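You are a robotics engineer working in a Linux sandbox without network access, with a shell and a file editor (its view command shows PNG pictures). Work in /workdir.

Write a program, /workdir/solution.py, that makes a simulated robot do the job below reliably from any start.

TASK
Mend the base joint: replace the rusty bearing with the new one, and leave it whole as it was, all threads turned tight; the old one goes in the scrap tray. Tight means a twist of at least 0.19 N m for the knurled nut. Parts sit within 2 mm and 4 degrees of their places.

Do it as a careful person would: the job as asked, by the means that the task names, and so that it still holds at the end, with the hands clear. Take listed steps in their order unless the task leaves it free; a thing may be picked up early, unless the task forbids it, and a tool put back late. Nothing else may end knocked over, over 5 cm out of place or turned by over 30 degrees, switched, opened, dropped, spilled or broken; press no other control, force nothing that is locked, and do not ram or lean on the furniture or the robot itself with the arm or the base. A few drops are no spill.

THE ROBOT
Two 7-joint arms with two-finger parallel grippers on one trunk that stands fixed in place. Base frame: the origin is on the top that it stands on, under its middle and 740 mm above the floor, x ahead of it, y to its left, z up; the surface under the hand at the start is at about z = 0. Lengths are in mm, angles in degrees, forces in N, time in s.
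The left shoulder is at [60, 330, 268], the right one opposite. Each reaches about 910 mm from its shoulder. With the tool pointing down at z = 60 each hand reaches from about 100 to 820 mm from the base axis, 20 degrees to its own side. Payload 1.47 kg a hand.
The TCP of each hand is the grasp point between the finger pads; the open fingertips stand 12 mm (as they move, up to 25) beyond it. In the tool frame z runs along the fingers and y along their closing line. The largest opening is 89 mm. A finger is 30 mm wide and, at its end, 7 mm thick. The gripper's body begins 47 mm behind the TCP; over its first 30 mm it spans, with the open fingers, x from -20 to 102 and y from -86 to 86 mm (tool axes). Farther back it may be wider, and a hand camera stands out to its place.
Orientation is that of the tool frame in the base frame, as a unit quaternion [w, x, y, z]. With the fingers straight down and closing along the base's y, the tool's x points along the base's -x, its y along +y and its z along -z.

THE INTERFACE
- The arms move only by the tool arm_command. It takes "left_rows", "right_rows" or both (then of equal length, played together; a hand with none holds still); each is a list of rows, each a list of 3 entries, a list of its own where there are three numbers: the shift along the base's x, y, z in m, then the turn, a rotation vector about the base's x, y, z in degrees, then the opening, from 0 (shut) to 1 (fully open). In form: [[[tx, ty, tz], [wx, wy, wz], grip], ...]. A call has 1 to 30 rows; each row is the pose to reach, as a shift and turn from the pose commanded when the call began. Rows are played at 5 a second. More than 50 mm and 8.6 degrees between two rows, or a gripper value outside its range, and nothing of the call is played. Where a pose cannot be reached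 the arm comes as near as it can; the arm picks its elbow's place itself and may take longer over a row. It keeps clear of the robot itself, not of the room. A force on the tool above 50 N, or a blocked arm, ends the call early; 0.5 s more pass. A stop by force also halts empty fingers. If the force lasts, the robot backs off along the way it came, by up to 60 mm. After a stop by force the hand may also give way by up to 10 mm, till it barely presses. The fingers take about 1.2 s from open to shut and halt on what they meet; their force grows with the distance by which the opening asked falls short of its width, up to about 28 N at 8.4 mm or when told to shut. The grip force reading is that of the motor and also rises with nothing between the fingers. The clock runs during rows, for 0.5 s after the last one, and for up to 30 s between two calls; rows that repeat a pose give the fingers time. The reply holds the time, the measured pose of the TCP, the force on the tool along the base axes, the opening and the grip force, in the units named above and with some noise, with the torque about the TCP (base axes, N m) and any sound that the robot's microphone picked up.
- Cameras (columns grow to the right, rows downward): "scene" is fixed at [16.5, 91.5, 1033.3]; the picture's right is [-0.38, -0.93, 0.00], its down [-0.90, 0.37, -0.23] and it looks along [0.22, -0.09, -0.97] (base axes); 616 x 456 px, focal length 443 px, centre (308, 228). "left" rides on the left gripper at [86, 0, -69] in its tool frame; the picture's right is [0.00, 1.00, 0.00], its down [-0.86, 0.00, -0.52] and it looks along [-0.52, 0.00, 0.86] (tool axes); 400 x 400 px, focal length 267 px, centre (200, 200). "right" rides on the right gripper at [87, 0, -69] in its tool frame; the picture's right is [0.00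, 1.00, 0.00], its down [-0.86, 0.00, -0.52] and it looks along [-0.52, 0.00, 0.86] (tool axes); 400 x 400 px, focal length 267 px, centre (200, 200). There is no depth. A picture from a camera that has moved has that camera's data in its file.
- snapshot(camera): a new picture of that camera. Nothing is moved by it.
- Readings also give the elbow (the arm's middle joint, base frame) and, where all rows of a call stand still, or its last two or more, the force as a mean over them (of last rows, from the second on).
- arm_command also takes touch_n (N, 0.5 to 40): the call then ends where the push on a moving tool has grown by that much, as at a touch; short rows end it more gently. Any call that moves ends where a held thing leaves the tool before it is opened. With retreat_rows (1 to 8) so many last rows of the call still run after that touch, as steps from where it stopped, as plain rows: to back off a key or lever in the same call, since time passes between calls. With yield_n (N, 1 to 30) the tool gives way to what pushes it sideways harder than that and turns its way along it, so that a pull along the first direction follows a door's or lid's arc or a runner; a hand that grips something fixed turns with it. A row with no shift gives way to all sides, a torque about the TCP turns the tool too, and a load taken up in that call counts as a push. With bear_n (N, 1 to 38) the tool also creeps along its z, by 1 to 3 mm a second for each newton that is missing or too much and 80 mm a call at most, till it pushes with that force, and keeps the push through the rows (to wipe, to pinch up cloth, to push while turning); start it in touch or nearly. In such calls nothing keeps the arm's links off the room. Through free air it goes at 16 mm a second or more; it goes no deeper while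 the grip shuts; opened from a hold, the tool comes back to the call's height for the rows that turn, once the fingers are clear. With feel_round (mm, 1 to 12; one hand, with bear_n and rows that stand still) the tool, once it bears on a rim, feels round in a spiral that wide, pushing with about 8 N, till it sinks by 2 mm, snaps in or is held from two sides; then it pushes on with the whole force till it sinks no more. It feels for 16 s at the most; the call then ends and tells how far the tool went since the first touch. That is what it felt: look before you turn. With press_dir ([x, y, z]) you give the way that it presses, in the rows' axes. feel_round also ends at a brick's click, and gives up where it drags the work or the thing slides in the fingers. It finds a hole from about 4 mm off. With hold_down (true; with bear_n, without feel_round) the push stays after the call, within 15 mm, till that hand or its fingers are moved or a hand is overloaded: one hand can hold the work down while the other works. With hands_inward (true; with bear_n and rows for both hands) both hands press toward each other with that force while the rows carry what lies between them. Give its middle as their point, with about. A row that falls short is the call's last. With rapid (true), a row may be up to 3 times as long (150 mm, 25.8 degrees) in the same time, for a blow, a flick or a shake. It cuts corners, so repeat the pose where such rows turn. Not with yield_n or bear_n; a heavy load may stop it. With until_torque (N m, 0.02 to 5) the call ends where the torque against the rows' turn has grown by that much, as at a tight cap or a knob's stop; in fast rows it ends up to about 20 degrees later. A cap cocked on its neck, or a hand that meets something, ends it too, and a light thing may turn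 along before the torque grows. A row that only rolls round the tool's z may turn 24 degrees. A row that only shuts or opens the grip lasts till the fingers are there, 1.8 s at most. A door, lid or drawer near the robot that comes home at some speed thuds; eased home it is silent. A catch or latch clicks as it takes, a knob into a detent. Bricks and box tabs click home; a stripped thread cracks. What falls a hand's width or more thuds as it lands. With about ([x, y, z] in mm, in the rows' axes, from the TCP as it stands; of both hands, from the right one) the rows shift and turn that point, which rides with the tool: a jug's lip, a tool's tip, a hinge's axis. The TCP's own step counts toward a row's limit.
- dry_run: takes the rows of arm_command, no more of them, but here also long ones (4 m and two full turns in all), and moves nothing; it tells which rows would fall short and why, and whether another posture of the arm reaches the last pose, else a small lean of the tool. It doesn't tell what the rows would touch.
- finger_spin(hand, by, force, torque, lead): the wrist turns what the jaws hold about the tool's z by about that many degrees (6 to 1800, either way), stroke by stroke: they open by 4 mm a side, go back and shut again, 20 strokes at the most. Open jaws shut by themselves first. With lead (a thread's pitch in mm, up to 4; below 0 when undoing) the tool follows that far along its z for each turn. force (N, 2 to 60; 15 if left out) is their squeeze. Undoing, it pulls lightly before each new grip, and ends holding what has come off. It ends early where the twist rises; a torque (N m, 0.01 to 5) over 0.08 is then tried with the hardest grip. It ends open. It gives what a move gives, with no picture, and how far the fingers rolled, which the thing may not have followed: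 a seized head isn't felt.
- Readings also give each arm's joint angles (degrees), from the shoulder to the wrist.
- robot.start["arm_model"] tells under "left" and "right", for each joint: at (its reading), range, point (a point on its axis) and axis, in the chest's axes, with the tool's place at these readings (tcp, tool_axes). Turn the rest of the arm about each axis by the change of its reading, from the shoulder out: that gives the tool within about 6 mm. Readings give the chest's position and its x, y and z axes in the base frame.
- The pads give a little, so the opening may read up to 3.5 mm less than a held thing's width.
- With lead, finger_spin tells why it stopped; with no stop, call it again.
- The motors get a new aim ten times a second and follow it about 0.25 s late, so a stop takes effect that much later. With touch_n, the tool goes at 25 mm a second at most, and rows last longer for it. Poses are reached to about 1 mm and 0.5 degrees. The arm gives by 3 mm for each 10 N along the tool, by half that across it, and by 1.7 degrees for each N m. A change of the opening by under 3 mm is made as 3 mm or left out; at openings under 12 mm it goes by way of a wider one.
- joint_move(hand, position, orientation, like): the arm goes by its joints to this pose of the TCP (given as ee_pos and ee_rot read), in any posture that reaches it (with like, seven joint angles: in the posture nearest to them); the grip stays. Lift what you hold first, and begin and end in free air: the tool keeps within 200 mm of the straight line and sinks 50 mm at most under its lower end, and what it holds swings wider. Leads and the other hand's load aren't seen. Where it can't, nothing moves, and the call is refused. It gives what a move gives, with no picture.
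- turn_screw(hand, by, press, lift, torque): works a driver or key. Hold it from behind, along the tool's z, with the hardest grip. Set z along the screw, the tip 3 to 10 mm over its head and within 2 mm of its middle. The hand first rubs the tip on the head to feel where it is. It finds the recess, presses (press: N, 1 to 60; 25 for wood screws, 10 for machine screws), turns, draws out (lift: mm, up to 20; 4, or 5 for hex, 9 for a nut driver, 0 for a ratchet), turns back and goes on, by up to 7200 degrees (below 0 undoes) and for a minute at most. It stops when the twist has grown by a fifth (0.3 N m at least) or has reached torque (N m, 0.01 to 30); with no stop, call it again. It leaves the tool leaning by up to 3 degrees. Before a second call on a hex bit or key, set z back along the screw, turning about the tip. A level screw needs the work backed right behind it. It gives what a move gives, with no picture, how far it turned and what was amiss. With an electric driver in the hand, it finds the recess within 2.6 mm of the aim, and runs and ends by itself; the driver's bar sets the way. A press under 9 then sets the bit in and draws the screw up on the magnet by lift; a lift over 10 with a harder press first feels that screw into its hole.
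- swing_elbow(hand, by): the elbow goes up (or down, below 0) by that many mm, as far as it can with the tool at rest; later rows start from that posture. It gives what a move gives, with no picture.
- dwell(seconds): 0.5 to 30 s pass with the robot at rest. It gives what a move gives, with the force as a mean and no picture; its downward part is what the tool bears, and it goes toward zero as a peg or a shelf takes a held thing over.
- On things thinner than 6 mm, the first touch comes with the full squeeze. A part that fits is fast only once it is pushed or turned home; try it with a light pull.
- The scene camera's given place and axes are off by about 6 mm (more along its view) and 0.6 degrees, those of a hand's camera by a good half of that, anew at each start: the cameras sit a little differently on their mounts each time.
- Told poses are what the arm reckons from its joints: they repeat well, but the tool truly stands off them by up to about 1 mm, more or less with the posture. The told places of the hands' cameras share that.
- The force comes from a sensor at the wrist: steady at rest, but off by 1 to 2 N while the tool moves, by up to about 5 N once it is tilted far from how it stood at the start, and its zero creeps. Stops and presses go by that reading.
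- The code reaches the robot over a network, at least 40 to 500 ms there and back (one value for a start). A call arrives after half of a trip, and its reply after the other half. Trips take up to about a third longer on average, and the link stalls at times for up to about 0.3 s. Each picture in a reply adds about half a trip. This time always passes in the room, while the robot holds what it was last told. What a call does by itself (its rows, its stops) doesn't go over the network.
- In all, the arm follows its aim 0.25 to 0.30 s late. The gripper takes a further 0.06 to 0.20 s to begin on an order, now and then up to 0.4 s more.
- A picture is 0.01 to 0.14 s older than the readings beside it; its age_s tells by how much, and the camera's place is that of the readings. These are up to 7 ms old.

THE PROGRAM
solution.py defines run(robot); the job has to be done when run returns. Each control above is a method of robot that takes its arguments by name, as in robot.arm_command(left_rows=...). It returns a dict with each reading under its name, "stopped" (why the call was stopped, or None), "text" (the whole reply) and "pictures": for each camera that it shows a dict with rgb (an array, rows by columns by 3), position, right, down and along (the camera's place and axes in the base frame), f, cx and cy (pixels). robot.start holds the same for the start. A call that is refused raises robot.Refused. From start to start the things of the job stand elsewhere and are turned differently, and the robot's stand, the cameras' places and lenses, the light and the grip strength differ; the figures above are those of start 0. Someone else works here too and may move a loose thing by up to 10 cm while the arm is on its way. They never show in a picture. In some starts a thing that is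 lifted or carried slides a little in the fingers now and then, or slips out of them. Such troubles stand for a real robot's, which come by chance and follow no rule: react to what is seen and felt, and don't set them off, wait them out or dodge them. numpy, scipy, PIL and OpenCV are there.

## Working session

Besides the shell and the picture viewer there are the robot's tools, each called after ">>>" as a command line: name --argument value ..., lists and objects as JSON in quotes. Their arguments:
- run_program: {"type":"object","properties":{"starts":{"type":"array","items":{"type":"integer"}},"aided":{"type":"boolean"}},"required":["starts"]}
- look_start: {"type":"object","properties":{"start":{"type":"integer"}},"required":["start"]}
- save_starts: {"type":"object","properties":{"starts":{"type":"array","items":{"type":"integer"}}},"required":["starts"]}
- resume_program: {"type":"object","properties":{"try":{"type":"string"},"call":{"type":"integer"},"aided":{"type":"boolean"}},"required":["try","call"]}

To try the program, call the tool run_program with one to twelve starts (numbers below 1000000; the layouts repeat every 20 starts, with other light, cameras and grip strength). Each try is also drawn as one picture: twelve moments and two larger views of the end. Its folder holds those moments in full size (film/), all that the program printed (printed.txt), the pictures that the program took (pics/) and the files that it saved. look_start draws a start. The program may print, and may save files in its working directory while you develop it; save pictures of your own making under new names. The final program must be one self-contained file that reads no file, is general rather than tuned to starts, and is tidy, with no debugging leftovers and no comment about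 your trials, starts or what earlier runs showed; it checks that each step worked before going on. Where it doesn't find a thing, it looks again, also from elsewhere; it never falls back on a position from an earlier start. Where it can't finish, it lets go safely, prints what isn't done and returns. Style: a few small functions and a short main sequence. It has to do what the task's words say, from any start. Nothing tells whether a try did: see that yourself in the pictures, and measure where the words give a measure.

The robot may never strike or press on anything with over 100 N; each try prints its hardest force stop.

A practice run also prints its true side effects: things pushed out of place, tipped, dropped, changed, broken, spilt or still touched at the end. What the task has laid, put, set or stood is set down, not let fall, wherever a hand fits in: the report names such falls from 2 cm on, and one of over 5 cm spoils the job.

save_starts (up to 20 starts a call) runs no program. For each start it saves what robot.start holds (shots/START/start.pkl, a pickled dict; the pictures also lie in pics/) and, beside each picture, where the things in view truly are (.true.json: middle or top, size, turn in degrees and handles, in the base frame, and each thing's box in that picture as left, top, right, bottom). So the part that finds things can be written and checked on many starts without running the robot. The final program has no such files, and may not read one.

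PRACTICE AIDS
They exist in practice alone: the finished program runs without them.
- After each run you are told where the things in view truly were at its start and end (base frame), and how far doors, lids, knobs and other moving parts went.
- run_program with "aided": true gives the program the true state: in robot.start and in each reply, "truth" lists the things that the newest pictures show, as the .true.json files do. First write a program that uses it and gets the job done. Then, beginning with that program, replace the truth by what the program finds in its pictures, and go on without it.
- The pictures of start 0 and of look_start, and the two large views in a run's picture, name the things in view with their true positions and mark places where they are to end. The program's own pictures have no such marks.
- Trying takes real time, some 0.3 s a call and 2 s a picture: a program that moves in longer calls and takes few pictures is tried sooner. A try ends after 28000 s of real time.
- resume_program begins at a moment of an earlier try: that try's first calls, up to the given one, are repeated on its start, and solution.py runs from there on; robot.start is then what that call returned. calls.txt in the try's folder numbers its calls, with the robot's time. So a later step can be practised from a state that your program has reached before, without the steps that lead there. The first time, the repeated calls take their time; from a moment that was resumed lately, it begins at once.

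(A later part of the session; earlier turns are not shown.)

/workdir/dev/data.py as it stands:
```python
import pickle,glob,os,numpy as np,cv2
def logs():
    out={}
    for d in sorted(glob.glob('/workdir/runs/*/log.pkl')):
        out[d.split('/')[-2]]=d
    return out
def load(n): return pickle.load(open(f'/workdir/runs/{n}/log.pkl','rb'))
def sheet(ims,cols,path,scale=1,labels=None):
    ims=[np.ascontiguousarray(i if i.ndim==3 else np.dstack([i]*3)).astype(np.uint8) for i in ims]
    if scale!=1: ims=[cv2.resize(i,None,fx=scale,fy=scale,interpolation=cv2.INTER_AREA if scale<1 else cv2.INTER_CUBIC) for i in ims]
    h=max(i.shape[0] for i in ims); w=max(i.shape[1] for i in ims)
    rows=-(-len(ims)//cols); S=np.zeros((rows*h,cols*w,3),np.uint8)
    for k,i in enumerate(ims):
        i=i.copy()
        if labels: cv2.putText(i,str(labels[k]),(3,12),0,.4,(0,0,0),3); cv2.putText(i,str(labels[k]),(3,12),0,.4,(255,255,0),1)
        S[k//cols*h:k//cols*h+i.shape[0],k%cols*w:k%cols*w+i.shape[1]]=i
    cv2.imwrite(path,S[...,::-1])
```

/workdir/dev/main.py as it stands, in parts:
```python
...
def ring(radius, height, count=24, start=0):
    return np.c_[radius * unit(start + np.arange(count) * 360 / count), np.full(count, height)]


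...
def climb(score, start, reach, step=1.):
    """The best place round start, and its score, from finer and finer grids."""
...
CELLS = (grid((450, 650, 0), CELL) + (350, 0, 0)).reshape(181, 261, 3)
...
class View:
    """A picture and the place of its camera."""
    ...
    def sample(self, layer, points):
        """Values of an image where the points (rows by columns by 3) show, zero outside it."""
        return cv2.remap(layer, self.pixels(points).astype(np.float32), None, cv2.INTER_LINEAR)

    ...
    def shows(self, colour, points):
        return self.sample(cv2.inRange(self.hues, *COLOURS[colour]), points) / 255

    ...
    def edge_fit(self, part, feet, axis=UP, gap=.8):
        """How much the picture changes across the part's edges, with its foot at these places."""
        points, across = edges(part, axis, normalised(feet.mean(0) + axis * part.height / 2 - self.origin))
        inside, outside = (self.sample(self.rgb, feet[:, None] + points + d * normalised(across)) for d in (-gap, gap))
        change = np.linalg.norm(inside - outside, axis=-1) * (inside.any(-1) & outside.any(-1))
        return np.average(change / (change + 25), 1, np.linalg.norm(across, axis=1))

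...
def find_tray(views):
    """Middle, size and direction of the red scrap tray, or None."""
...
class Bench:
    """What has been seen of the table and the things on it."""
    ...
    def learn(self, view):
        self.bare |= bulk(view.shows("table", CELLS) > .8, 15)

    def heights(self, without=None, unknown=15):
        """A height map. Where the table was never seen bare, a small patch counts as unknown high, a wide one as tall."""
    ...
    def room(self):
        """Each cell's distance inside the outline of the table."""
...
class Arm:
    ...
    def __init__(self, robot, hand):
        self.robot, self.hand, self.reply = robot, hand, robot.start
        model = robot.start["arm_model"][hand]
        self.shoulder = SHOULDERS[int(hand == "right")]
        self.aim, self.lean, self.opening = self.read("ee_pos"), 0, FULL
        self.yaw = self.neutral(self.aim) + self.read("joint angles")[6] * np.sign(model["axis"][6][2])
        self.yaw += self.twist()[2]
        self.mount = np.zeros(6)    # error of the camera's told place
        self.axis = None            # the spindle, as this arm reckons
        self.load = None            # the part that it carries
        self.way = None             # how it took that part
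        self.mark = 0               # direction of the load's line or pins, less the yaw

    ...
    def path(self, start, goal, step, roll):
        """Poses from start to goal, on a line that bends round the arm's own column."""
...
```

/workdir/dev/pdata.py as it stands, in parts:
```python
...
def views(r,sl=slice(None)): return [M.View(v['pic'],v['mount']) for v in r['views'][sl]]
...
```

```bash
cd /workdir; python - <<'EOF'
import sys; sys.path.insert(0,'dev')
from data import *
L=load('023_start14')
idx=[26,27,28,29,30,31,34,38,177,178,179,180]
sheet([L[i]['pic']['rgb'] for i in idx],4,'/tmp/a.png',1,idx)
EOF
grep -n "pose\|found\|^Trying" runs/023_start14/out.txt | grep -v "commanded pose" | cut -c1-200 | tail -42
```

```text
48:   pose new bearing near [227.5 190.    0. ] 4 views -> (array([226.7, 189. ,   0.4]), [0.0, 0.0, 1.0]) true [226.0, 190.0, 7.0] yaw 23.0 tilt 0 14s
49:   found (array([226.7, 189. ,   0.4]), array([0., 0., 1.]))
53:   found (array([360.5,  29.4, 124. ]), array([0., 0., 1.]))
64:   found (array([360.5,  29.4, 110.5]), array([0., 0., 1.]))
128:   found (array([360.5,  29.4,  95. ]), array([0., 0., 1.]))
148:   pose turntable plate near [504.5 183.6   0. ] 4 views -> None true [360.0, 27.0, 112.0] yaw -93.0 tilt 20 8s
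206:   pose turntable plate near [527.8 -18.5   0. ] 4 views -> None true [360.0, 27.0, 112.0] yaw -93.0 tilt 20 7s
211:   pose turntable plate near [655.3 322.5   0. ] 4 views -> None true [360.0, 27.0, 112.0] yaw -93.0 tilt 20 8s
230:Trying again: the left arm did not get there (out of reach).
245:   pose turntable plate near [640.6 121.2   0. ] 4 views -> None true [360.0, 27.0, 112.0] yaw -93.0 tilt 20 9s
250:   pose turntable plate near [610.8 322.5   0. ] 4 views -> None true [360.0, 27.0, 112.0] yaw -93.0 tilt 20 8s
286:   pose turntable plate near [361.  37.  95.] 4 views -> (array([360.8,  29.7, 104.9]), [-0.08, -0.33, 0.94]) true [360.0, 27.0, 112.0] yaw -93.0 tilt 20 8s
287:   found (array([360.8,  29.7, 104.9]), array([-0.1, -0.3,  0.9]))
290:Trying again: the fingers missed the turntable plate.
314:   pose turntable plate near [628.1 126.9   0. ] 4 views -> None true [360.0, 30.0, 103.0] yaw -90.0 tilt 0 10s
319:   pose turntable plate near [405.  30.  95.] 4 views -> None true [360.0, 30.0, 103.0] yaw -90.0 tilt 0 4s
326:Trying again: the left arm did not get there (out of reach).
345:   pose turntable plate near [315.  30.  95.] 4 views -> None true [360.0, 30.0, 103.0] yaw -90.0 tilt 0 4s
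350:   pose turntable plate near [638.3 113.3   0. ] 4 views -> None true [360.0, 30.0, 103.0] yaw -90.0 tilt 0 7s
380:   pose turntable plate near [76.7  3.3  0. ] 4 views -> None true [360.0, 30.0, 103.0] yaw -90.0 tilt 0 10s
401:   pose turntable plate near [791.7 -27.1   0. ] 2 views -> None true [360.0, 30.0, 103.0] yaw -90.0 tilt 0 4s
429:   pose turntable plate near [640.9 125.9   0. ] 4 views -> None true [360.0, 30.0, 103.0] yaw -90.0 tilt 0 8s
492:   pose turntable plate near [ 780.5 -165.1    0. ] 4 views -> None true [360.0, 30.0, 103.0] yaw -90.0 tilt 0 8s
498:   pose turntable plate near [642.8 168.3   0. ] 4 views -> None true [360.0, 30.0, 103.0] yaw -90.0 tilt 0 6s
503:   pose turntable plate near [ 781.7 -124.     0. ] 2 views -> None true [360.0, 30.0, 103.0] yaw -90.0 tilt 0 3s
568:Trying again: the right arm did not get there (out of reach).
573:Trying again: the right arm did not get there (out of reach).
578:Trying again: the right arm did not get there (out of reach).
583:Trying again: the right arm did not get there (out of reach).
588:Trying again: the right arm did not get there (out of reach).
593:Trying again: the right arm did not get there (out of reach).
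598:Trying again: the right arm did not get there (out of reach).
```

View /tmp/a.png

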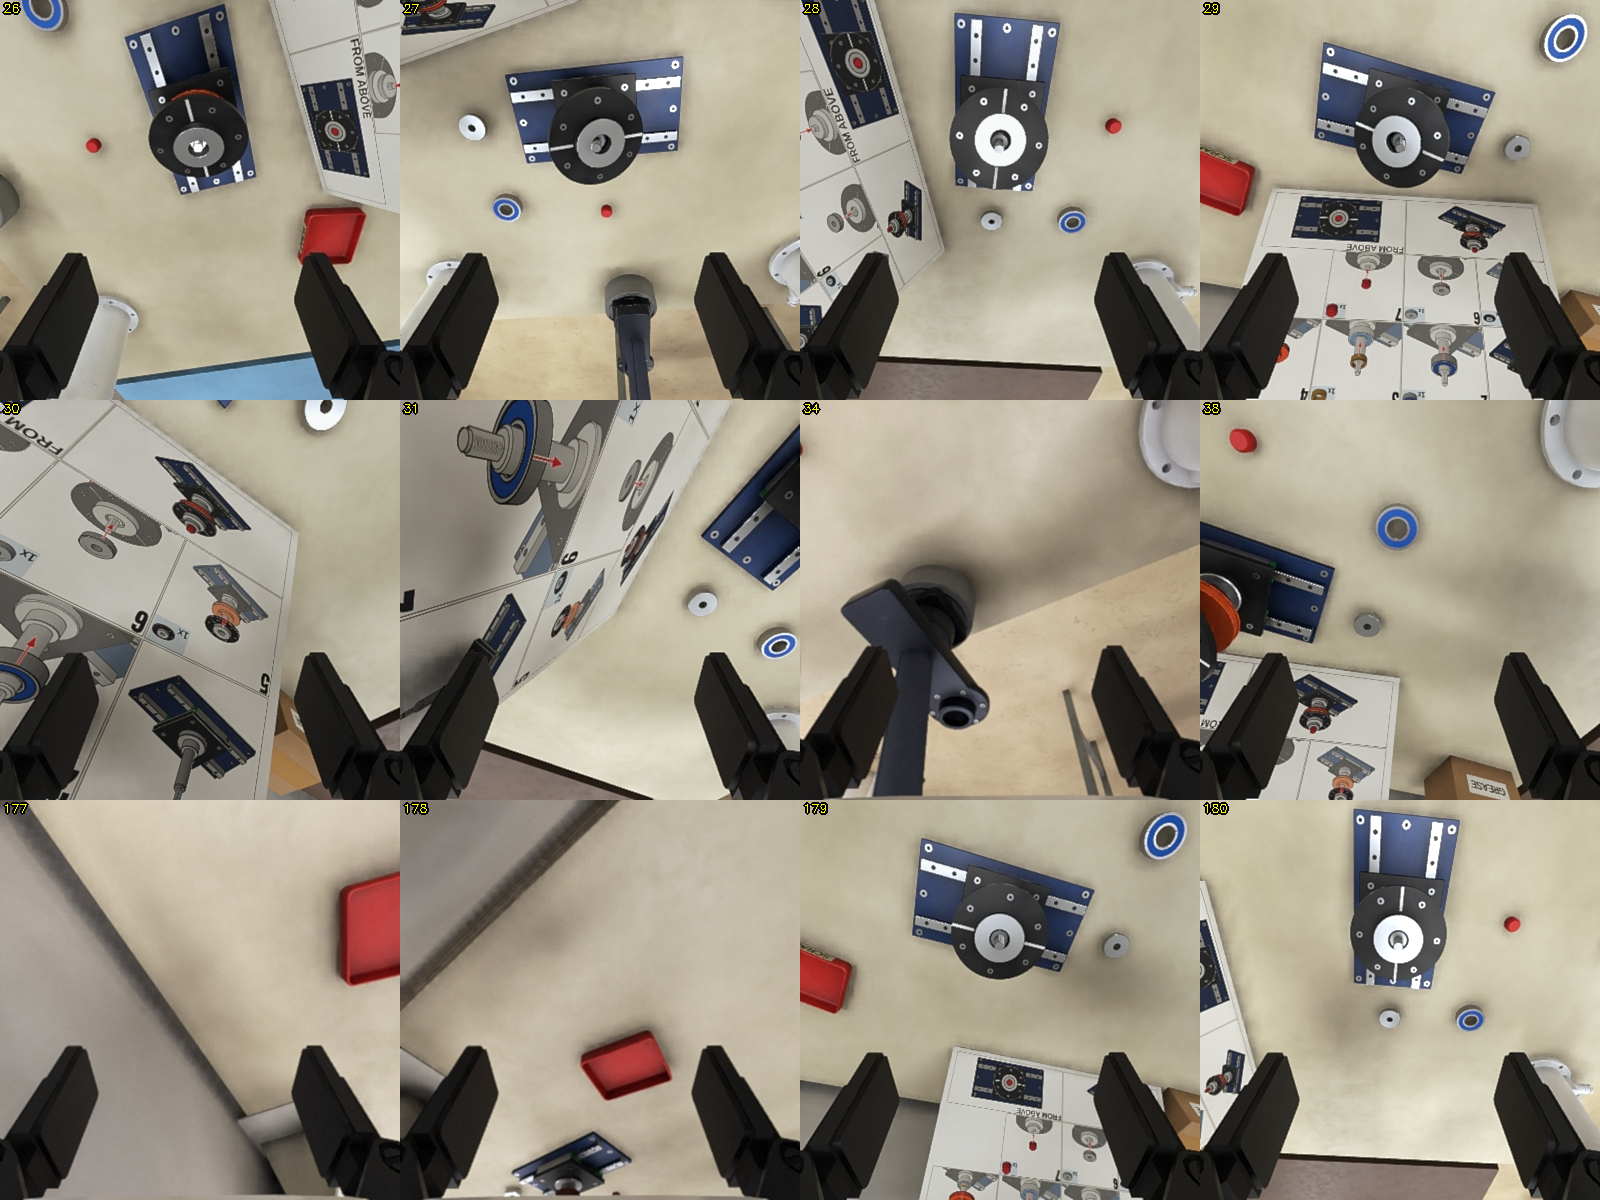

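```bash
cd /workdir; cat > dev/t_bench.py <<'EOF'
import sys; sys.path.insert(0,'/workdir/dev')
from data import *
import main as m
def bench_of(L,n=None):
    b=m.Bench(); views=[]
    cal=[l for l in L if 'calibrate_arm' in l['tag']]
    mounts={l['hand']:l['mount'] for l in L}
    for l in L[:n]:
        if 'calibrate_arm' in l['tag'] or l['tag'].startswith('look_round/search'):
            v=m.View(l['pic'],mounts[l['hand']]); b.learn(v); views.append(v)
    b.joint=L[-1]['axis']; 
    tr={t['name']:t for l in L[:12] for t in l['truth']}
    b.rails=tr['turntable plate']['yaw']; b.tray=m.find_tray(views)
    b.feet={p:np.r_[b.joint,p.seat] for p in (m.OLD,*m.STACK)}
    return b,views,tr
if __name__=='__main__':
    ims=[];lab=[]
    for n in sys.argv[1:]:
        L=load(n); b,views,tr=bench_of(L,20)
        h=b.heights(); room=b.room()
        im=np.zeros(h.shape+(3,),np.uint8); im[...]=(200,200,170); im[h>0]=(120,120,255); im[h>=300]=(255,80,80); im[room<0]//=2
        im[(room>108)&(room<114)]=(0,160,0)
        for k,t in tr.items():
            c=np.rint((np.array(t['centre'][:2])-m.CELLS[0,0,:2])/5).astype(int)
            if 'leaflet' in k or 'carton' in k or 'size' in t and t['size'][2]>60:
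                s=t['size']; pts=cv2.boxPoints(((t['centre'][0],t['centre'][1]),(s[0],s[1]),t['yaw']))
                cv2.polylines(im,[np.rint((pts-m.CELLS[0,0,:2])/5).astype(np.int32)[:,::-1]],True,(0,0,0))
        ims.append(im[::-1,::-1]); lab.append(n)
        print(n,[(k,t['centre'],t.get('size'),t['tilt']) for k,t in tr.items() if 'leaflet' in k or 'carton' in k])
    sheet(ims,3,'/tmp/a.png',2,lab)
EOF
python dev/t_bench.py 023_start0 023_start1 023_start4 023_start14 023_start5 023_start7
```

```text
Traceback (most recent call last):
  File "/workdir/dev/t_bench.py", line 24, in <module>
    c=np.rint((np.array(t['centre'][:2])-m.CELLS[0,0,:2])/5).astype(int)
                        ~^^^^^^^^^^
KeyError: 'centre'
```

View /tmp/a.png

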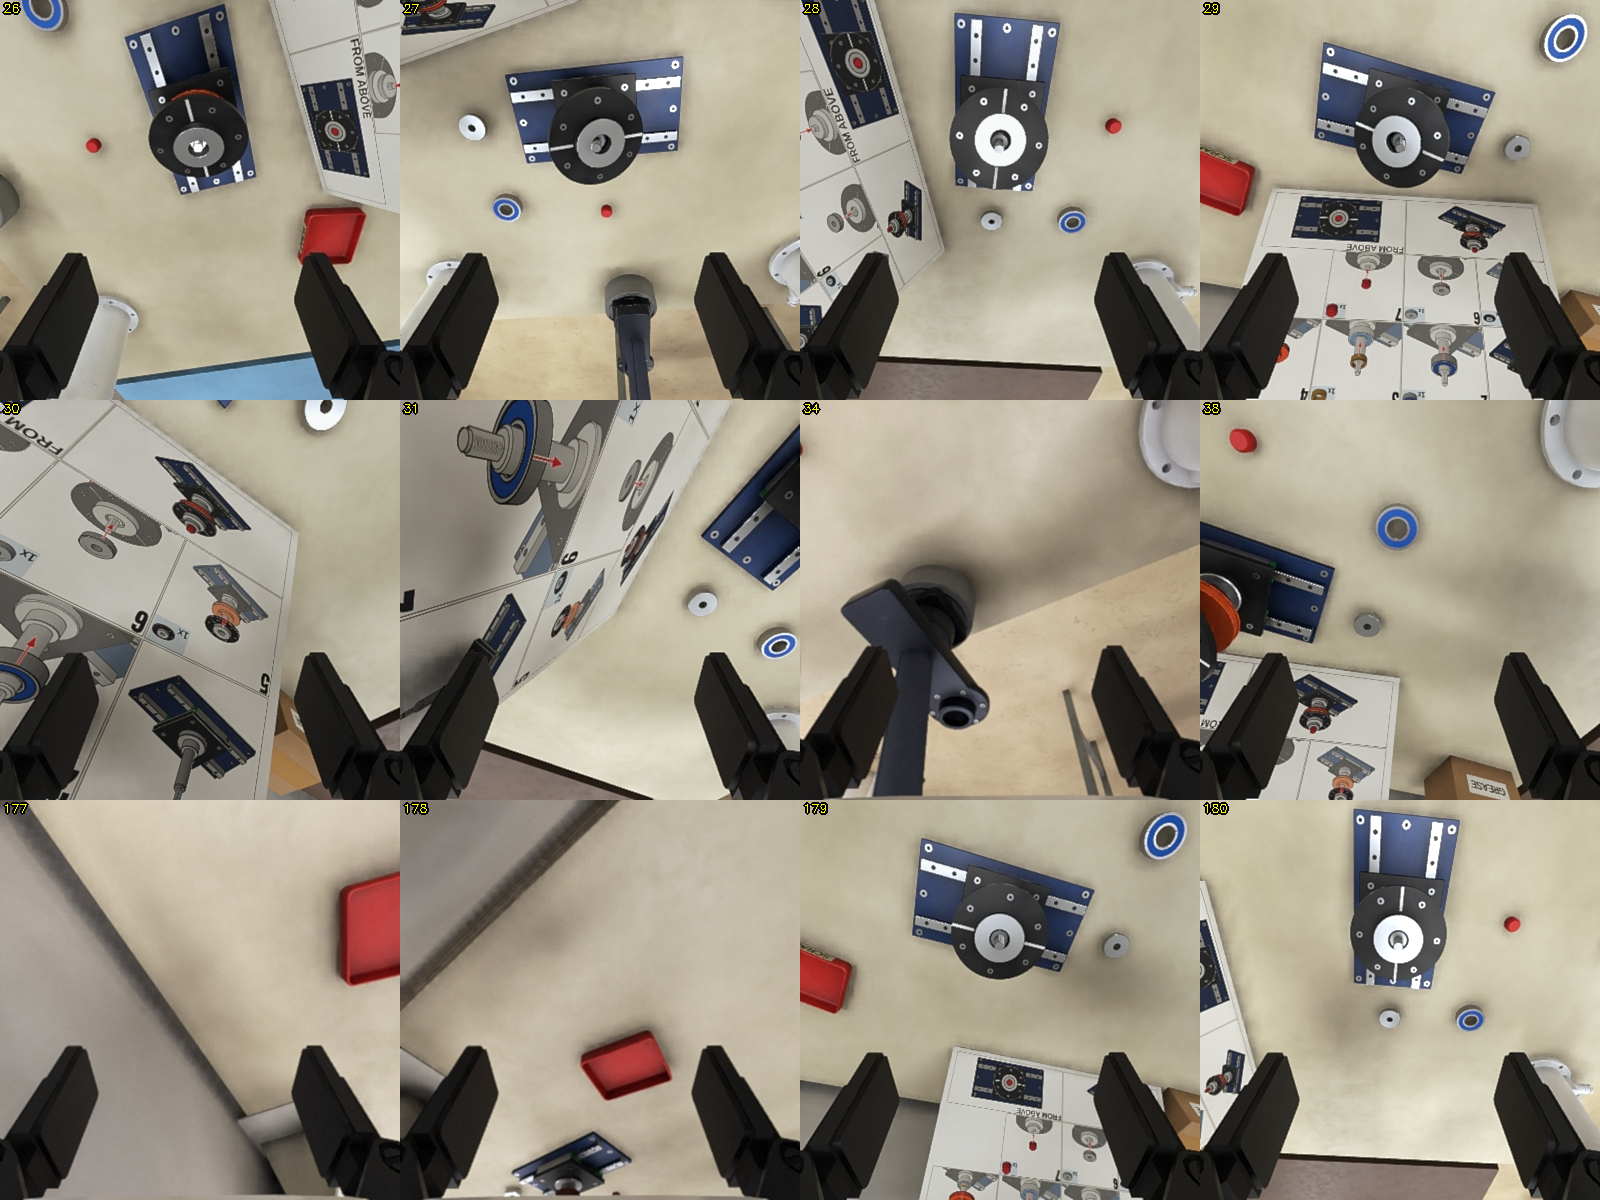

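```bash
cd /workdir; sed -i "s/for t in l\['truth'\]}/for t in l['truth'] if 'centre' in t}/" dev/t_bench.py; python dev/t_bench.py 023_start0 023_start1 023_start4 023_start14 023_start5 023_start7
```

```text
023_start0 [('base joint leaflet', [591.0, 15.0, 133.0], [420.0, 193.0, 265.0], 0)]
023_start1 [('base joint leaflet', [566.0, 0.0, 133.0], [420.0, 193.0, 265.0], 0)]
023_start4 [('base joint leaflet', [489.0, 26.0, 133.0], [420.0, 193.0, 265.0], 0)]
023_start14 [('base joint leaflet', [573.0, 89.0, 133.0], [420.0, 193.0, 265.0], 0)]
023_start5 [('base joint leaflet', [656.0, -47.0, 133.0], [420.0, 193.0, 265.0], 0)]
023_start7 [('base joint leaflet', [596.0, -88.0, 133.0], [420.0, 193.0, 265.0], 0)]
```

View /tmp/a.png

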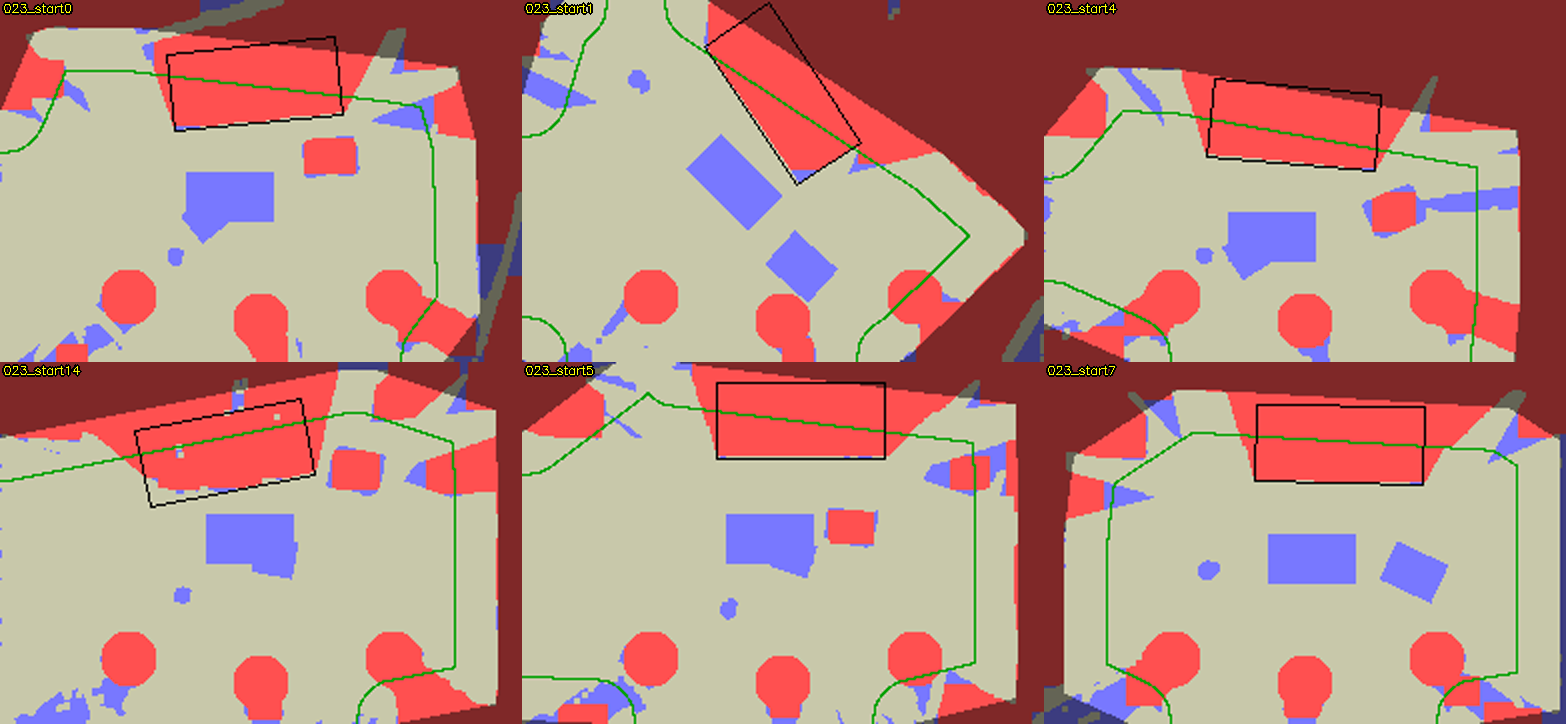

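```bash
cd /workdir/runs; f=023_start0/out.txt; n=$(grep -n "^move \['new bearing'" $f | head -1 | cut -d: -f1); sed -n "$n,$((n+75))p" $f | grep -v "look#.*look_round\|look_round" | sed 's/\/_run_code//; s/\/_run_module_as_main//' | cut -c1-200
```

```text
move ['new bearing', array([309.7,  79.1]), 'fit'] t=395.0
find ['new bearing'] t=395.0
   found (array([169.7, 208.3,   0.5]), array([0., 0., 1.]))
approach ['new bearing', array([169.7, 208.3,   0.5])] t=362.4
   dry no [169.7 208.3  25. ] 0 0
   dry no [169.7 208.3  25. ] -15 0
   dry no [169.7 208.3  25. ] 15 0
   dry no [169.7 208.3  25. ] -30 0
   dry no [169.7 208.3  25. ] 30 0
   dry no [169.7 208.3  25. ] 45 0
   dry no [169.7 208.3  25. ] -45 0
   dry no [169.7 208.3  25. ] -60 0
   dry no [169.7 208.3  25. ] 60 0
   dry no [169.7 208.3  25. ] -120 0
   dry no [169.7 208.3  25. ] 120 0
   dry no [169.7 208.3  25. ] 75 0
   dry no [169.7 208.3  25. ] -75 0
   dry no [169.7 208.3  25. ] -105 0
   dry no [169.7 208.3  25. ] 105 0
   way 0 -20 0 0 [12.5  0.  25.6]
   go 418 l pick_up 6 -> True pos [167.7 210.2  83.6] d [ 0.  -0.3] yaw 0 lean -20 F [-1.1 -0.3 -0.5] T -0.05 open 64.7  
   look#31 pick_up:new bearing at [167.7 210.2  83.6] [170.0, 210.0, 7.0] yaw 60.0 tilt 0
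   go 423 l pick_up 5 -> True pos [167.4 210.4  28.7] d [-1.   0.3] yaw -0 lean -20 F [-0.9 -0.3 -0.4] T -0.03 open 64.7  
   go 426 l grip/pick_up  -> True pos [167.5 210.2  28.9] d [-0.9  0.1] yaw -0 lean -20 F [-0.9 -0.3 -0.2] T -0.03 open 46.9  
   go 427 l lift/pick_up 15 -> True pos [167.8 209.9  48.5] d [-0.6 -0.2] yaw -0 lean -20 F [-0.7 -0.2 -1.6] T -0.03 open 46.9  
set_down ['new bearing', array([425, 310,   0])] t=427.4
approach ['new bearing', array([425., 310.,   0.])] t=427.4
   way 15 -20 0 0 [12.5  0.  25.6]
   go 437 l set_down/park 3 -> False pos [422.2 308.7  28.4] d [ 0.1 -0.7] yaw 15 lean -20 F [-0.3  0.3  0.8] T 0.02 open 46.9  
   look#32 set_down/park:new bearing at [425.1 310.2 129.8] [424.0, 309.0, 7.0] yaw 120.0 tilt 0
find ['new bearing'] t=441.7
   found (array([422.9, 307.7,   0. ]), array([0., 0., 1.]))
approach ['new bearing', array([422.9, 307.7,   0. ])] t=441.7
   way 0 0 0 0 [ 0.   0.  24.6]
   go 450 l pick_up 6 -> True pos [422.2 307.6  80. ] d [-0.7 -0.1] yaw 0 lean 0 F [-0.8  0.   0.1] T 0.00 open 65.3  
   look#33 pick_up:new bearing at [422.2 307.6  80. ] [434.0, 228.0, 7.0] yaw 121.0 tilt 0
Trying again: the new bearing has been moved.
clear_hand [] t=450.4
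find ['new bearing'] t=452.5
search ['new bearing', '<lambda>', array([422.9, 307.7,   0. ])] t=452.5
examine ['new bearing'] t=466.7
   pose new bearing near [435. 220.   0.] 4 views -> (array([434.7, 219.5,   0.8]), [0.0, 0.0, 1.0]) true [435.0, 221.0, 7.0] yaw 120.0 tilt 0 9s
   found (array([434.7, 219.5,   0.8]), array([0., 0., 1.]))
approach ['new bearing', array([434.7, 219.5,   0.8])] t=479.5
   dry no [433.2 225.4  29.5] -61 45
   go 494 l over/approach/pick_up  -> True pos [429.9 215.3 185.1] d [-0.4 -0. ] yaw 61 lean 45 F [-0.8 -0.7  0.3] T -0.01 open 64.7 ODD [ 82.  -20.7 -40.8 147.8 -67.3  67.5 125.3] 
   way 60 45 0 0 [-16.    0.   24.6]
   go 499 l pick_up 6 -> True pos [430.1 215.6  84.7] d [-0.2  0.3] yaw 61 lean 45 F [-1.1 -0.8  0.1] T -0.01 open 64.7 ODD [ 82.7   1.6 -47.1 149.7 -71.   46.3 138.7] 
   look#42 pick_up:new bearing at [430.1 215.6  84.7] [435.0, 221.0, 7.0] yaw 120.0 tilt 0
   go 501 l pick_up  -> True pos [430.  215.3  84.8] d [0.1 0.3] yaw 61 lean 45 F [-1.  -0.9  0.1] T 0.00 open 64.7 ODD [ 82.8   1.5 -47.1 149.7 -71.1  46.2 138.6] 
   go 504 l pick_up 5 -> True pos [429.7 214.2  29.2] d [-0.2 -0.8] yaw 61 lean 45 F [-0.8 -1.   0.4] T 0.01 open 64.7 ODD [ 82.   17.6 -47.1 147.9 -72.2  33.5 147.1] 
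   go 506 l grip/pick_up  -> True pos [429.6 214.5  29.3] d [-0.3 -0.5] yaw 61 lean 45 F [-1.  -1.1  0.4] T 0.01 open 46.5 ODD [ 82.   17.5 -47.2 147.9 -72.2  33.5 147.1] 
   go 508 l lift/pick_up 15 -> True pos [429.5 214.2  49.2] d [-0.4 -0.8] yaw 61 lean 45 F [-0.9 -1.2 -1.4] T 0.03 open 46.5 ODD [ 83.   11.8 -47.9 148.8 -71.6  37.8 143.8] 
set_down ['new bearing', array([430, 300,   0])] t=507.9
approach ['new bearing', array([430., 300.,   0.])] t=507.9
   go 514 l over/approach/set_down  -> True pos [428.2 293.7 185.4] d [ 0.2 -0.6] yaw 76 lean 45 F [-1.1 -1.  -1.1] T -0.07 open 46.5 ODD [ 72.2 -13.8 -40.3 142.1 -55.6  74.3 132.5] 
   way 75 45 0 0 [-16.   -0.   24.6]
   go 516 l set_down/park  -> True pos [427.8 293.6  58.3] d [-0.2 -0.7] yaw 76 lean 45 F [-0.9 -1.4 -0.7] T -0.04 open 46.5 ODD [ 72.3  12.3 -45.6 145.6 -53.8  46.9 142.1] 
   go 518 l set_down/park 3 -> False pos [428.  293.7  29.6] d [ 0.  -0.6] yaw 76 lean 45 F [-1.1 -1.4  0.4] T -0.07 open 46.5 ODD [ 70.3  19.3 -43.8 145.  -52.9  41.  144.3] 
   go 520 l release/set_down/park  -> True pos [428.  293.9  29.5] d [ 0.  -0.4] yaw 76 lean 45 F [-1.1 -0.9  0. ] T -0.08 open 59.7 ODD [ 70.3  19.3 -43.8 145.  -52.9  41.  144.3] 
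   look#43 set_down/park:new bearing at [430.3 299.4 129.7] [431.0, 302.0, 7.0] yaw 147.0 tilt 0
find ['new bearing'] t=522.6
   found (array([430.4, 300.3,   0. ]), array([0., 0., 1.]))
approach ['new bearing', array([430.4, 300.3,   0. ])] t=522.6
   way 0 0 0 0 [ 0.   0.  24.6]
   go 533 l pick_up 6 -> True pos [429.9 300.2  79.9] d [-0.5 -0.1] yaw 0 lean 0 F [-0.6 -0.4 -0.5] T 0.00 open 64.7  
   look#44 pick_up:new bearing at [429.9 300.2  79.9] [431.0, 302.0, 7.0] yaw 147.0 tilt 0
```

```bash
cd /workdir/runs; f=023_start1/out.txt; n=$(grep -n "^Trying" $f | head -1 | cut -d: -f1); sed -n "$((n-10)),\$p" $f | grep -v "look#.*look_round\|go.*look_round.*True\|screw" | sed 's/\/_run_code//; s/\/_run_module_as_main//' | cut -c1-230 | head -70
```

```text
   look#46 check_seat/fit:knurled nut at [345.9 120.6 185. ] [347.0, 120.0, 117.0] yaw 66.0 tilt 0
Trying again: the knurled nut does not sit in its place.
clear_hand [] t=576.2
find ['knurled nut'] t=577.7
search ['knurled nut', '<lambda>', array([346.2, 120.7, 110.5])] t=577.7
examine ['knurled nut'] t=587.9
   pose knurled nut near [447.1  34.6   0. ] 4 views -> (array([447. ,  30.6,  19.8]), [0.57, -0.82, 0.05]) true [347.0, 120.0, 117.0] yaw 66.0 tilt 0 6s
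   found (array([447. ,  30.6,  19.8]), array([ 0.6, -0.8,  0. ]))
approach ['knurled nut', array([447. ,  30.6,  19.8])] t=596.9
   dry no [448.2  29.   36.3] 163 -20
   way -17 45 -87 0 [-7.   0.  10.3]
   go 613 l pick_up 6 -> True pos [446.   32.   87.2] d [ 0.3 -0.5] yaw -17 lean 45 F [ 0.5 -0.5  0.1] T -0.03 open 53.6  
   look#55 pick_up:knurled nut at [446.   32.   87.2] [347.0, 120.0, 117.0] yaw 66.0 tilt 0
   go 615 l pick_up 5 -> False pos [457.2  42.3  81.5] d [ 0.2 -0.2] yaw -19 lean 45 F [ 0.8 -0.6  1.1] T -0.06 open 53.6  
Trying again: the fingers missed the knurled nut.
clear_hand [] t=615.3
   untangled [-31.8  32.6  61.9 153.1   4.2 -27.9 -43.1] -> [34.   3.4  2.  87.9  0.  88.7  0.2] [456.5  42.5 380.3] None
find ['knurled nut'] t=622.6
search ['knurled nut', '<lambda>', array([458.3,  40.6,  19.8])] t=622.6
examine ['knurled nut'] t=632.1
   pose knurled nut near [361.7 -35.    0. ] 4 views -> None true [347.0, 120.0, 117.0] yaw 66.0 tilt 0 9s
   pose knurled nut near [464.7  40.3   0. ] 4 views -> (array([466. ,  49.8,  24.1]), [0.56, -0.83, -0.11]) true [347.0, 120.0, 117.0] yaw 66.0 tilt 0 8s
   found (array([466. ,  49.8,  24.1]), array([ 0.6, -0.8, -0.1]))
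approach ['knurled nut', array([466. ,  49.8,  24.1])] t=657.5
   way 159 -20 96 0 [ 7.   0.  12.8]
   go 674 l pick_up 6 -> True pos [467.2  47.8  93.7] d [-0.  -0.1] yaw 159 lean -20 F [ 0.6 -0.6  0.2] T -0.02 open 53.6  
   look#68 pick_up:knurled nut at [467.2  47.8  93.7] [347.0, 120.0, 117.0] yaw 66.0 tilt 0
   go 677 l pick_up 5 -> False pos [461.5  54.9  70.7] d [ 0.4 -0.3] yaw 158 lean -20 F [ 0.7 -0.3  1.6] T -0.05 open 53.6  
Trying again: the fingers missed the knurled nut.
clear_hand [] t=676.6
find ['knurled nut'] t=677.6
search ['knurled nut', '<lambda>', array([459.9,  57. ,  24.1])] t=677.6
examine ['knurled nut'] t=687.2
   go 696 r over/look_round/examine  -> the right arm did not get there (stopped in row 4 (right hand): the arm was blocked; the commanded pose is now the measured one) pos [ 287.5 -319.1  557.8] d [-1.4  2.4] yaw -17 lean 0 F [0.
Trying again: the right arm did not get there (stopped in row 4 (right hand): the arm was blocked; the commanded pose is now the measured one).
clear_hand [] t=696.5
   go 697 r clear_hand  -> True pos [ 287.4 -319.1  557.8] d [-1.5  2.4] yaw -17 lean 0 F [-0.2  0.4  0.9] T -0.02 open 88.7 ODD [-67.6  51.2 154.9  78.8 -35.4 144.6  80.3] 
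   untangled [-67.6  51.2 154.9  78.8 -35.4 144.6  80.3] -> [-53.9 -57.6  26.1 127.7  22.6 105.7 -34.8] [ 288.9 -321.2  380.1] None
find ['knurled nut'] t=703.0
search ['knurled nut', '<lambda>', array([459.9,  57. ,  24.1])] t=703.0
examine ['knurled nut'] t=717.1
   pose knurled nut near [345. 120. 110.] 4 views -> (array([346.5, 120. , 111.9]), [0.0, 0.0, 1.0]) true [347.0, 120.0, 117.0] yaw 66.0 tilt 0 4s
   found (array([346.5, 120. , 111.9]), array([0., 0., 1.]))
   go 747 l take_off 6 -> True pos [346.7 121.1 137.4] d [0.2 1.1] yaw -9 lean 0 F [ 0.5 -0.9  0.5] T -0.01 open 51.7  
   go 749 l grip/take_off  -> True pos [346.4 121.  137.5] d [-0.1  1. ] yaw -9 lean 0 F [-0.3 -1.4  0.7] T 0.00 open 35.6  
   go 850 l lift/take_off 15 -> True pos [346.7 120.5 185.8] d [0.2 0.5] yaw 120 lean 0 F [ 0.3 -1.  -0.2] T -0.01 open 34.7  
   look#85 fit:knurled nut at [345.9 121.2 185. ] [345.0, 121.0, 164.0] yaw -61.0 tilt 0
   go 858 l thread_on/fit 7 -> False pos [346.8 120.2 147.4] d [ 0.6 -0.5] yaw -9 lean 0 F [ 0.7 -0.7  1.3] T 0.00 open 34.7  
   look#86 check_seat/fit:knurled nut at [345.8 120.1 185. ] [347.0, 120.0, 117.0] yaw -56.0 tilt 0
move ['dust cap', array([346.2, 120.7]), 'fit'] t=956.5
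find ['dust cap'] t=956.5
   found (array([334.8, 275.2,   0. ]), array([0., 0., 1.]))
approach ['dust cap', array([334.8, 275.2,   0. ])] t=956.5
   way 0 0 0 0 [ 0.   0.  26.5]
   go 964 l pick_up 6 -> True pos [334.1 274.6  81.9] d [-0.7 -0.6] yaw 0 lean 0 F [ 0.5 -1.   0.5] T -0.01 open 36.7  
   look#87 pick_up:dust cap at [334.1 274.6  81.9] [335.0, 274.0, 8.0] yaw -131.0 tilt 0
   go 967 l pick_up 5 -> True pos [334.5 274.8  26.8] d [-0.3  0.1] yaw 0 lean 0 F [ 0.4 -0.9  0.5] T -0.02 open 36.7 ODD [ 85.2 -61.6 -88.1 160.4 -78.   63.9  52.2] 
   go 969 l grip/pick_up  -> True pos [334.6 274.8  26.7] d [-0.2  0.1] yaw 0 lean 0 F [ 0.4 -1.   0.5] T -0.02 open 18.7 ODD [ 85.2 -61.6 -88.1 160.4 -78.   63.9  52.2] 
   go 970 l lift/pick_up 15 -> True pos [334.7 274.2  46.3] d [-0.1 -0.5] yaw 0 lean 0 F [ 0.5 -1.   0.3] T -0.02 open 18.7 ODD [ 83.1 -62.8 -82.8 160.5 -73.8  66.7  50.8] 
   look#88 fit:dust cap at [346.2 120.5 185.1] [346.0, 120.0, 165.0] yaw -163.0 tilt 0
   go 977 l thread_on/fit 14 -> False pos [346.2 120.9 151.8] d [0.  0.2] yaw -9 lean 0 F [ 0.8 -1.4 -1.8] T -0.01 open 18.7  heard: snap
   go 982 l press_cap/fit 18 -> False pos [345.3 120.1 163.6] d [-0.9 -0.6] yaw -9 lean 0 F [-0.2 -0.8  1.8] T 0.00 open 0.0  
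   look#89 check_seat/fit:dust cap at [345.5 121.  184.9] [347.0, 120.0, 132.0] yaw -163.0 tilt 0
The joint is mended.
clear_hand [] t=985.6
   go 992 l over/rest/withdraw  -> True pos [138.5 546.7 600.2] d [-0.2  0.6] yaw 0 lean 0 F [ 0.5 -1.   0.3] T -0.01 open 88.4 ODD [ 52.1 -43.6 -25.   59.8 -42.4 154.7  64. ] 
```

```bash
cd /workdir; python - <<'EOF'
import pickle,sys,numpy as np
sys.path.insert(0,'dev')
from data import *
import main as m
s=pickle.load(open('shots/0/start.pkl','rb'))
for h in ('left','right'):
    a=s['arm_model'][h]; print(h,a['range'],np.round(a['axis'],2).tolist(),a['at'])
L=load('023_start1')
ims=[]
for i in (46,86):
    l=L[i]; v=m.View(l['pic'],l['mount']); part=m.NUT
    foot,sh=m.climb(lambda f:v.edge_fit(part,f),np.r_[l['axis'],part.seat+4],(0,0,6),.5)
    pts=foot+m.ring(np.mean(part.face[:2]),part.face[2])[None]
    print(i,foot,sh,v.shows('steel',pts).mean(),np.round(v.sample(v.hues,pts).mean(1),3))
    ims.append(l['pic']['rgb'])
ims+=[L[i]['pic']['rgb'] for i in (51,52,53,55)]
sheet(ims,3,'/tmp/a.png')
EOF
f=runs/023_start0/out.txt; n=$(grep -n "does not go on" $f | head -1 | cut -d: -f1); sed -n "$((n-21)),$((n+1))p" $f | sed 's/\/_run_code//; s/\/_run_module_as_main//' | cut -c1-180
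```

```text
left [[-175.0, 175.0], [-116.0, 118.0], [-175.0, 175.0], [-3.0, 181.0], [-175.0, 175.0], [-95.0, 178.0], [-175.0, 175.0]] [[0.0, 0.0, -1.0], [0.78, 0.62, 0.0], [0.34, -0.42, -0.84], [0.43, 0.86, -0.26], [-0.87, 0.48, 0.15], [0.48, 0.88, 0.0], [0.0, -0.0, 1.0]] [51.45, -32.89, -29.02, 128.52, -15.47, 81.37, -151.1]
right [[-175.0, 175.0], [-116.0, 118.0], [-175.0, 175.0], [-3.0, 181.0], [-175.0, 175.0], [-95.0, 178.0], [-175.0, 175.0]] [[0.0, 0.0, 1.0], [-0.45, 0.89, 0.0], [-0.01, -0.01, 1.0], [-0.54, 0.84, -0.0], [0.84, 0.54, -0.03], [-0.54, 0.84, 0.0], [0.0, 0.0, -1.0]] [26.89, -0.66, 5.61, 92.28, 0.06, 88.34, -147.55]
46 [346.16740647 120.66943623 112.22222222] 0.6616611408164526 0.2261437908496732 [[ 0.002 -0.016  0.413]]
86 [346.16740647 120.66943623 111.44444444] 0.6202638988360418 0.6627450980392157 [[-0.003 -0.028  0.498]]
   look#44 pick_up:new bearing at [429.9 300.2  79.9] [431.0, 302.0, 7.0] yaw 147.0 tilt 0
   go 538 l pick_up 5 -> True pos [431.  300.3  24.8] d [ 0.  -0.1] yaw -0 lean 0 F [-0.5 -0.6 -0.2] T 0.00 open 64.7  
   go 540 l grip/pick_up  -> True pos [431.  300.4  25. ] d [ 0. -0.] yaw -0 lean 0 F [-0.8 -0.6  0.1] T 0.01 open 46.9  
   go 542 l lift/pick_up 15 -> True pos [429.9 300.3  44.2] d [-1.1 -0.1] yaw -0 lean 0 F [-0.6 -0.3 -1.6] T 0.00 open 46.9  
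   look#45 fit:new bearing at [309.8  79.  184.8] [310.0, 79.0, 167.0] yaw 151.0 tilt 0
   go 551 l thread_on/fit 7 -> False pos [309.8  79.2 132.7] d [0.1 0.1] yaw 45 lean 0 F [-0.4  0.7 -0.4] T 0.00 open 46.9  
   go 555 l thread_on/fit 7 -> False pos [310.2  80.  131.3] d [0.5 0.9] yaw 45 lean 0 F [ 0.3  1.6 -1.9] T -0.01 open 46.9  
   go 558 l thread_on/fit 7 -> False pos [310.9  79.1 132.7] d [ 0.5 -0. ] yaw 45 lean 0 F [ 0.2 -0.3 -0.8] T -0.01 open 46.5  
   go 562 l thread_on/fit 7 -> False pos [310.7  79.9 132. ] d [0.7 0.2] yaw 45 lean 0 F [0.5 1.3 0. ] T -0.01 open 46.5  
   go 566 l thread_on/fit 7 -> False pos [310.2  80.6 130.8] d [0.9 0.9] yaw 45 lean 0 F [-0.1 -0.2 -0.9] T 0.00 open 46.5  
   go 570 l thread_on/fit 7 -> False pos [310.6  80.2 131.8] d [1.6 1.1] yaw 45 lean 0 F [ 1.2  1.7 -1. ] T 0.00 open 46.5  
   go 574 l thread_on/fit 7 -> False pos [310.9  79.5 132.4] d [1.6 1. ] yaw 45 lean 0 F [ 1.6  1.5 -0.6] T 0.00 open 46.5  
   go 577 l thread_on/fit 7 -> False pos [311.2  79.3 132.7] d [1.2 0.8] yaw 45 lean 0 F [ 1.1  1.8 -0.6] T 0.00 open 46.5  
   go 581 l thread_on/fit 7 -> False pos [311.4  79.7 131.8] d [0.3 0.6] yaw 45 lean 0 F [-0.9 -0.1 -1.6] T 0.00 open 46.5  
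   go 585 l thread_on/fit 7 -> False pos [310.9  80.3 126.2] d [0.3 0.2] yaw 45 lean 0 F [-0.7 -0.7 -0.2] T 0.01 open 46.5  
   go 588 l thread_on/fit 7 -> False pos [310.8  80.4 125.7] d [ 1.1 -0.1] yaw 45 lean 0 F [-0.4 -0.6  0. ] T 0.01 open 46.5  
   go 592 l thread_on/fit 7 -> False pos [310.5  80.7 125.5] d [1.8 0.6] yaw 45 lean 0 F [ 2.3 -1.6 -2.2] T 0.00 open 46.5  
   go 596 l thread_on/fit 7 -> False pos [310.2  80.4 124.1] d [1.9 1.3] yaw 45 lean 0 F [ 3.3  0.5 -2.2] T 0.00 open 46.5  
   go 600 l thread_on/fit 7 -> False pos [310.4  80.1 121.5] d [1.7 2. ] yaw 46 lean 0 F [ 1.3  1.9 -0.8] T 0.01 open 46.5  
   go 604 l thread_on/fit 7 -> False pos [310.1  80.3 119.5] d [0.4 2.6] yaw 45 lean 0 F [ 1.5  1.3 -2.2] T 0.00 open 46.5  
   go 608 l thread_on/fit 7 -> False pos [310.2  80.2 118.3] d [-0.4  2.1] yaw 45 lean 0 F [-0.6  2.4 -1.6] T 0.00 open 46.5  
Trying again: the new bearing does not go on to the spindle.
clear_hand [] t=608.6
```

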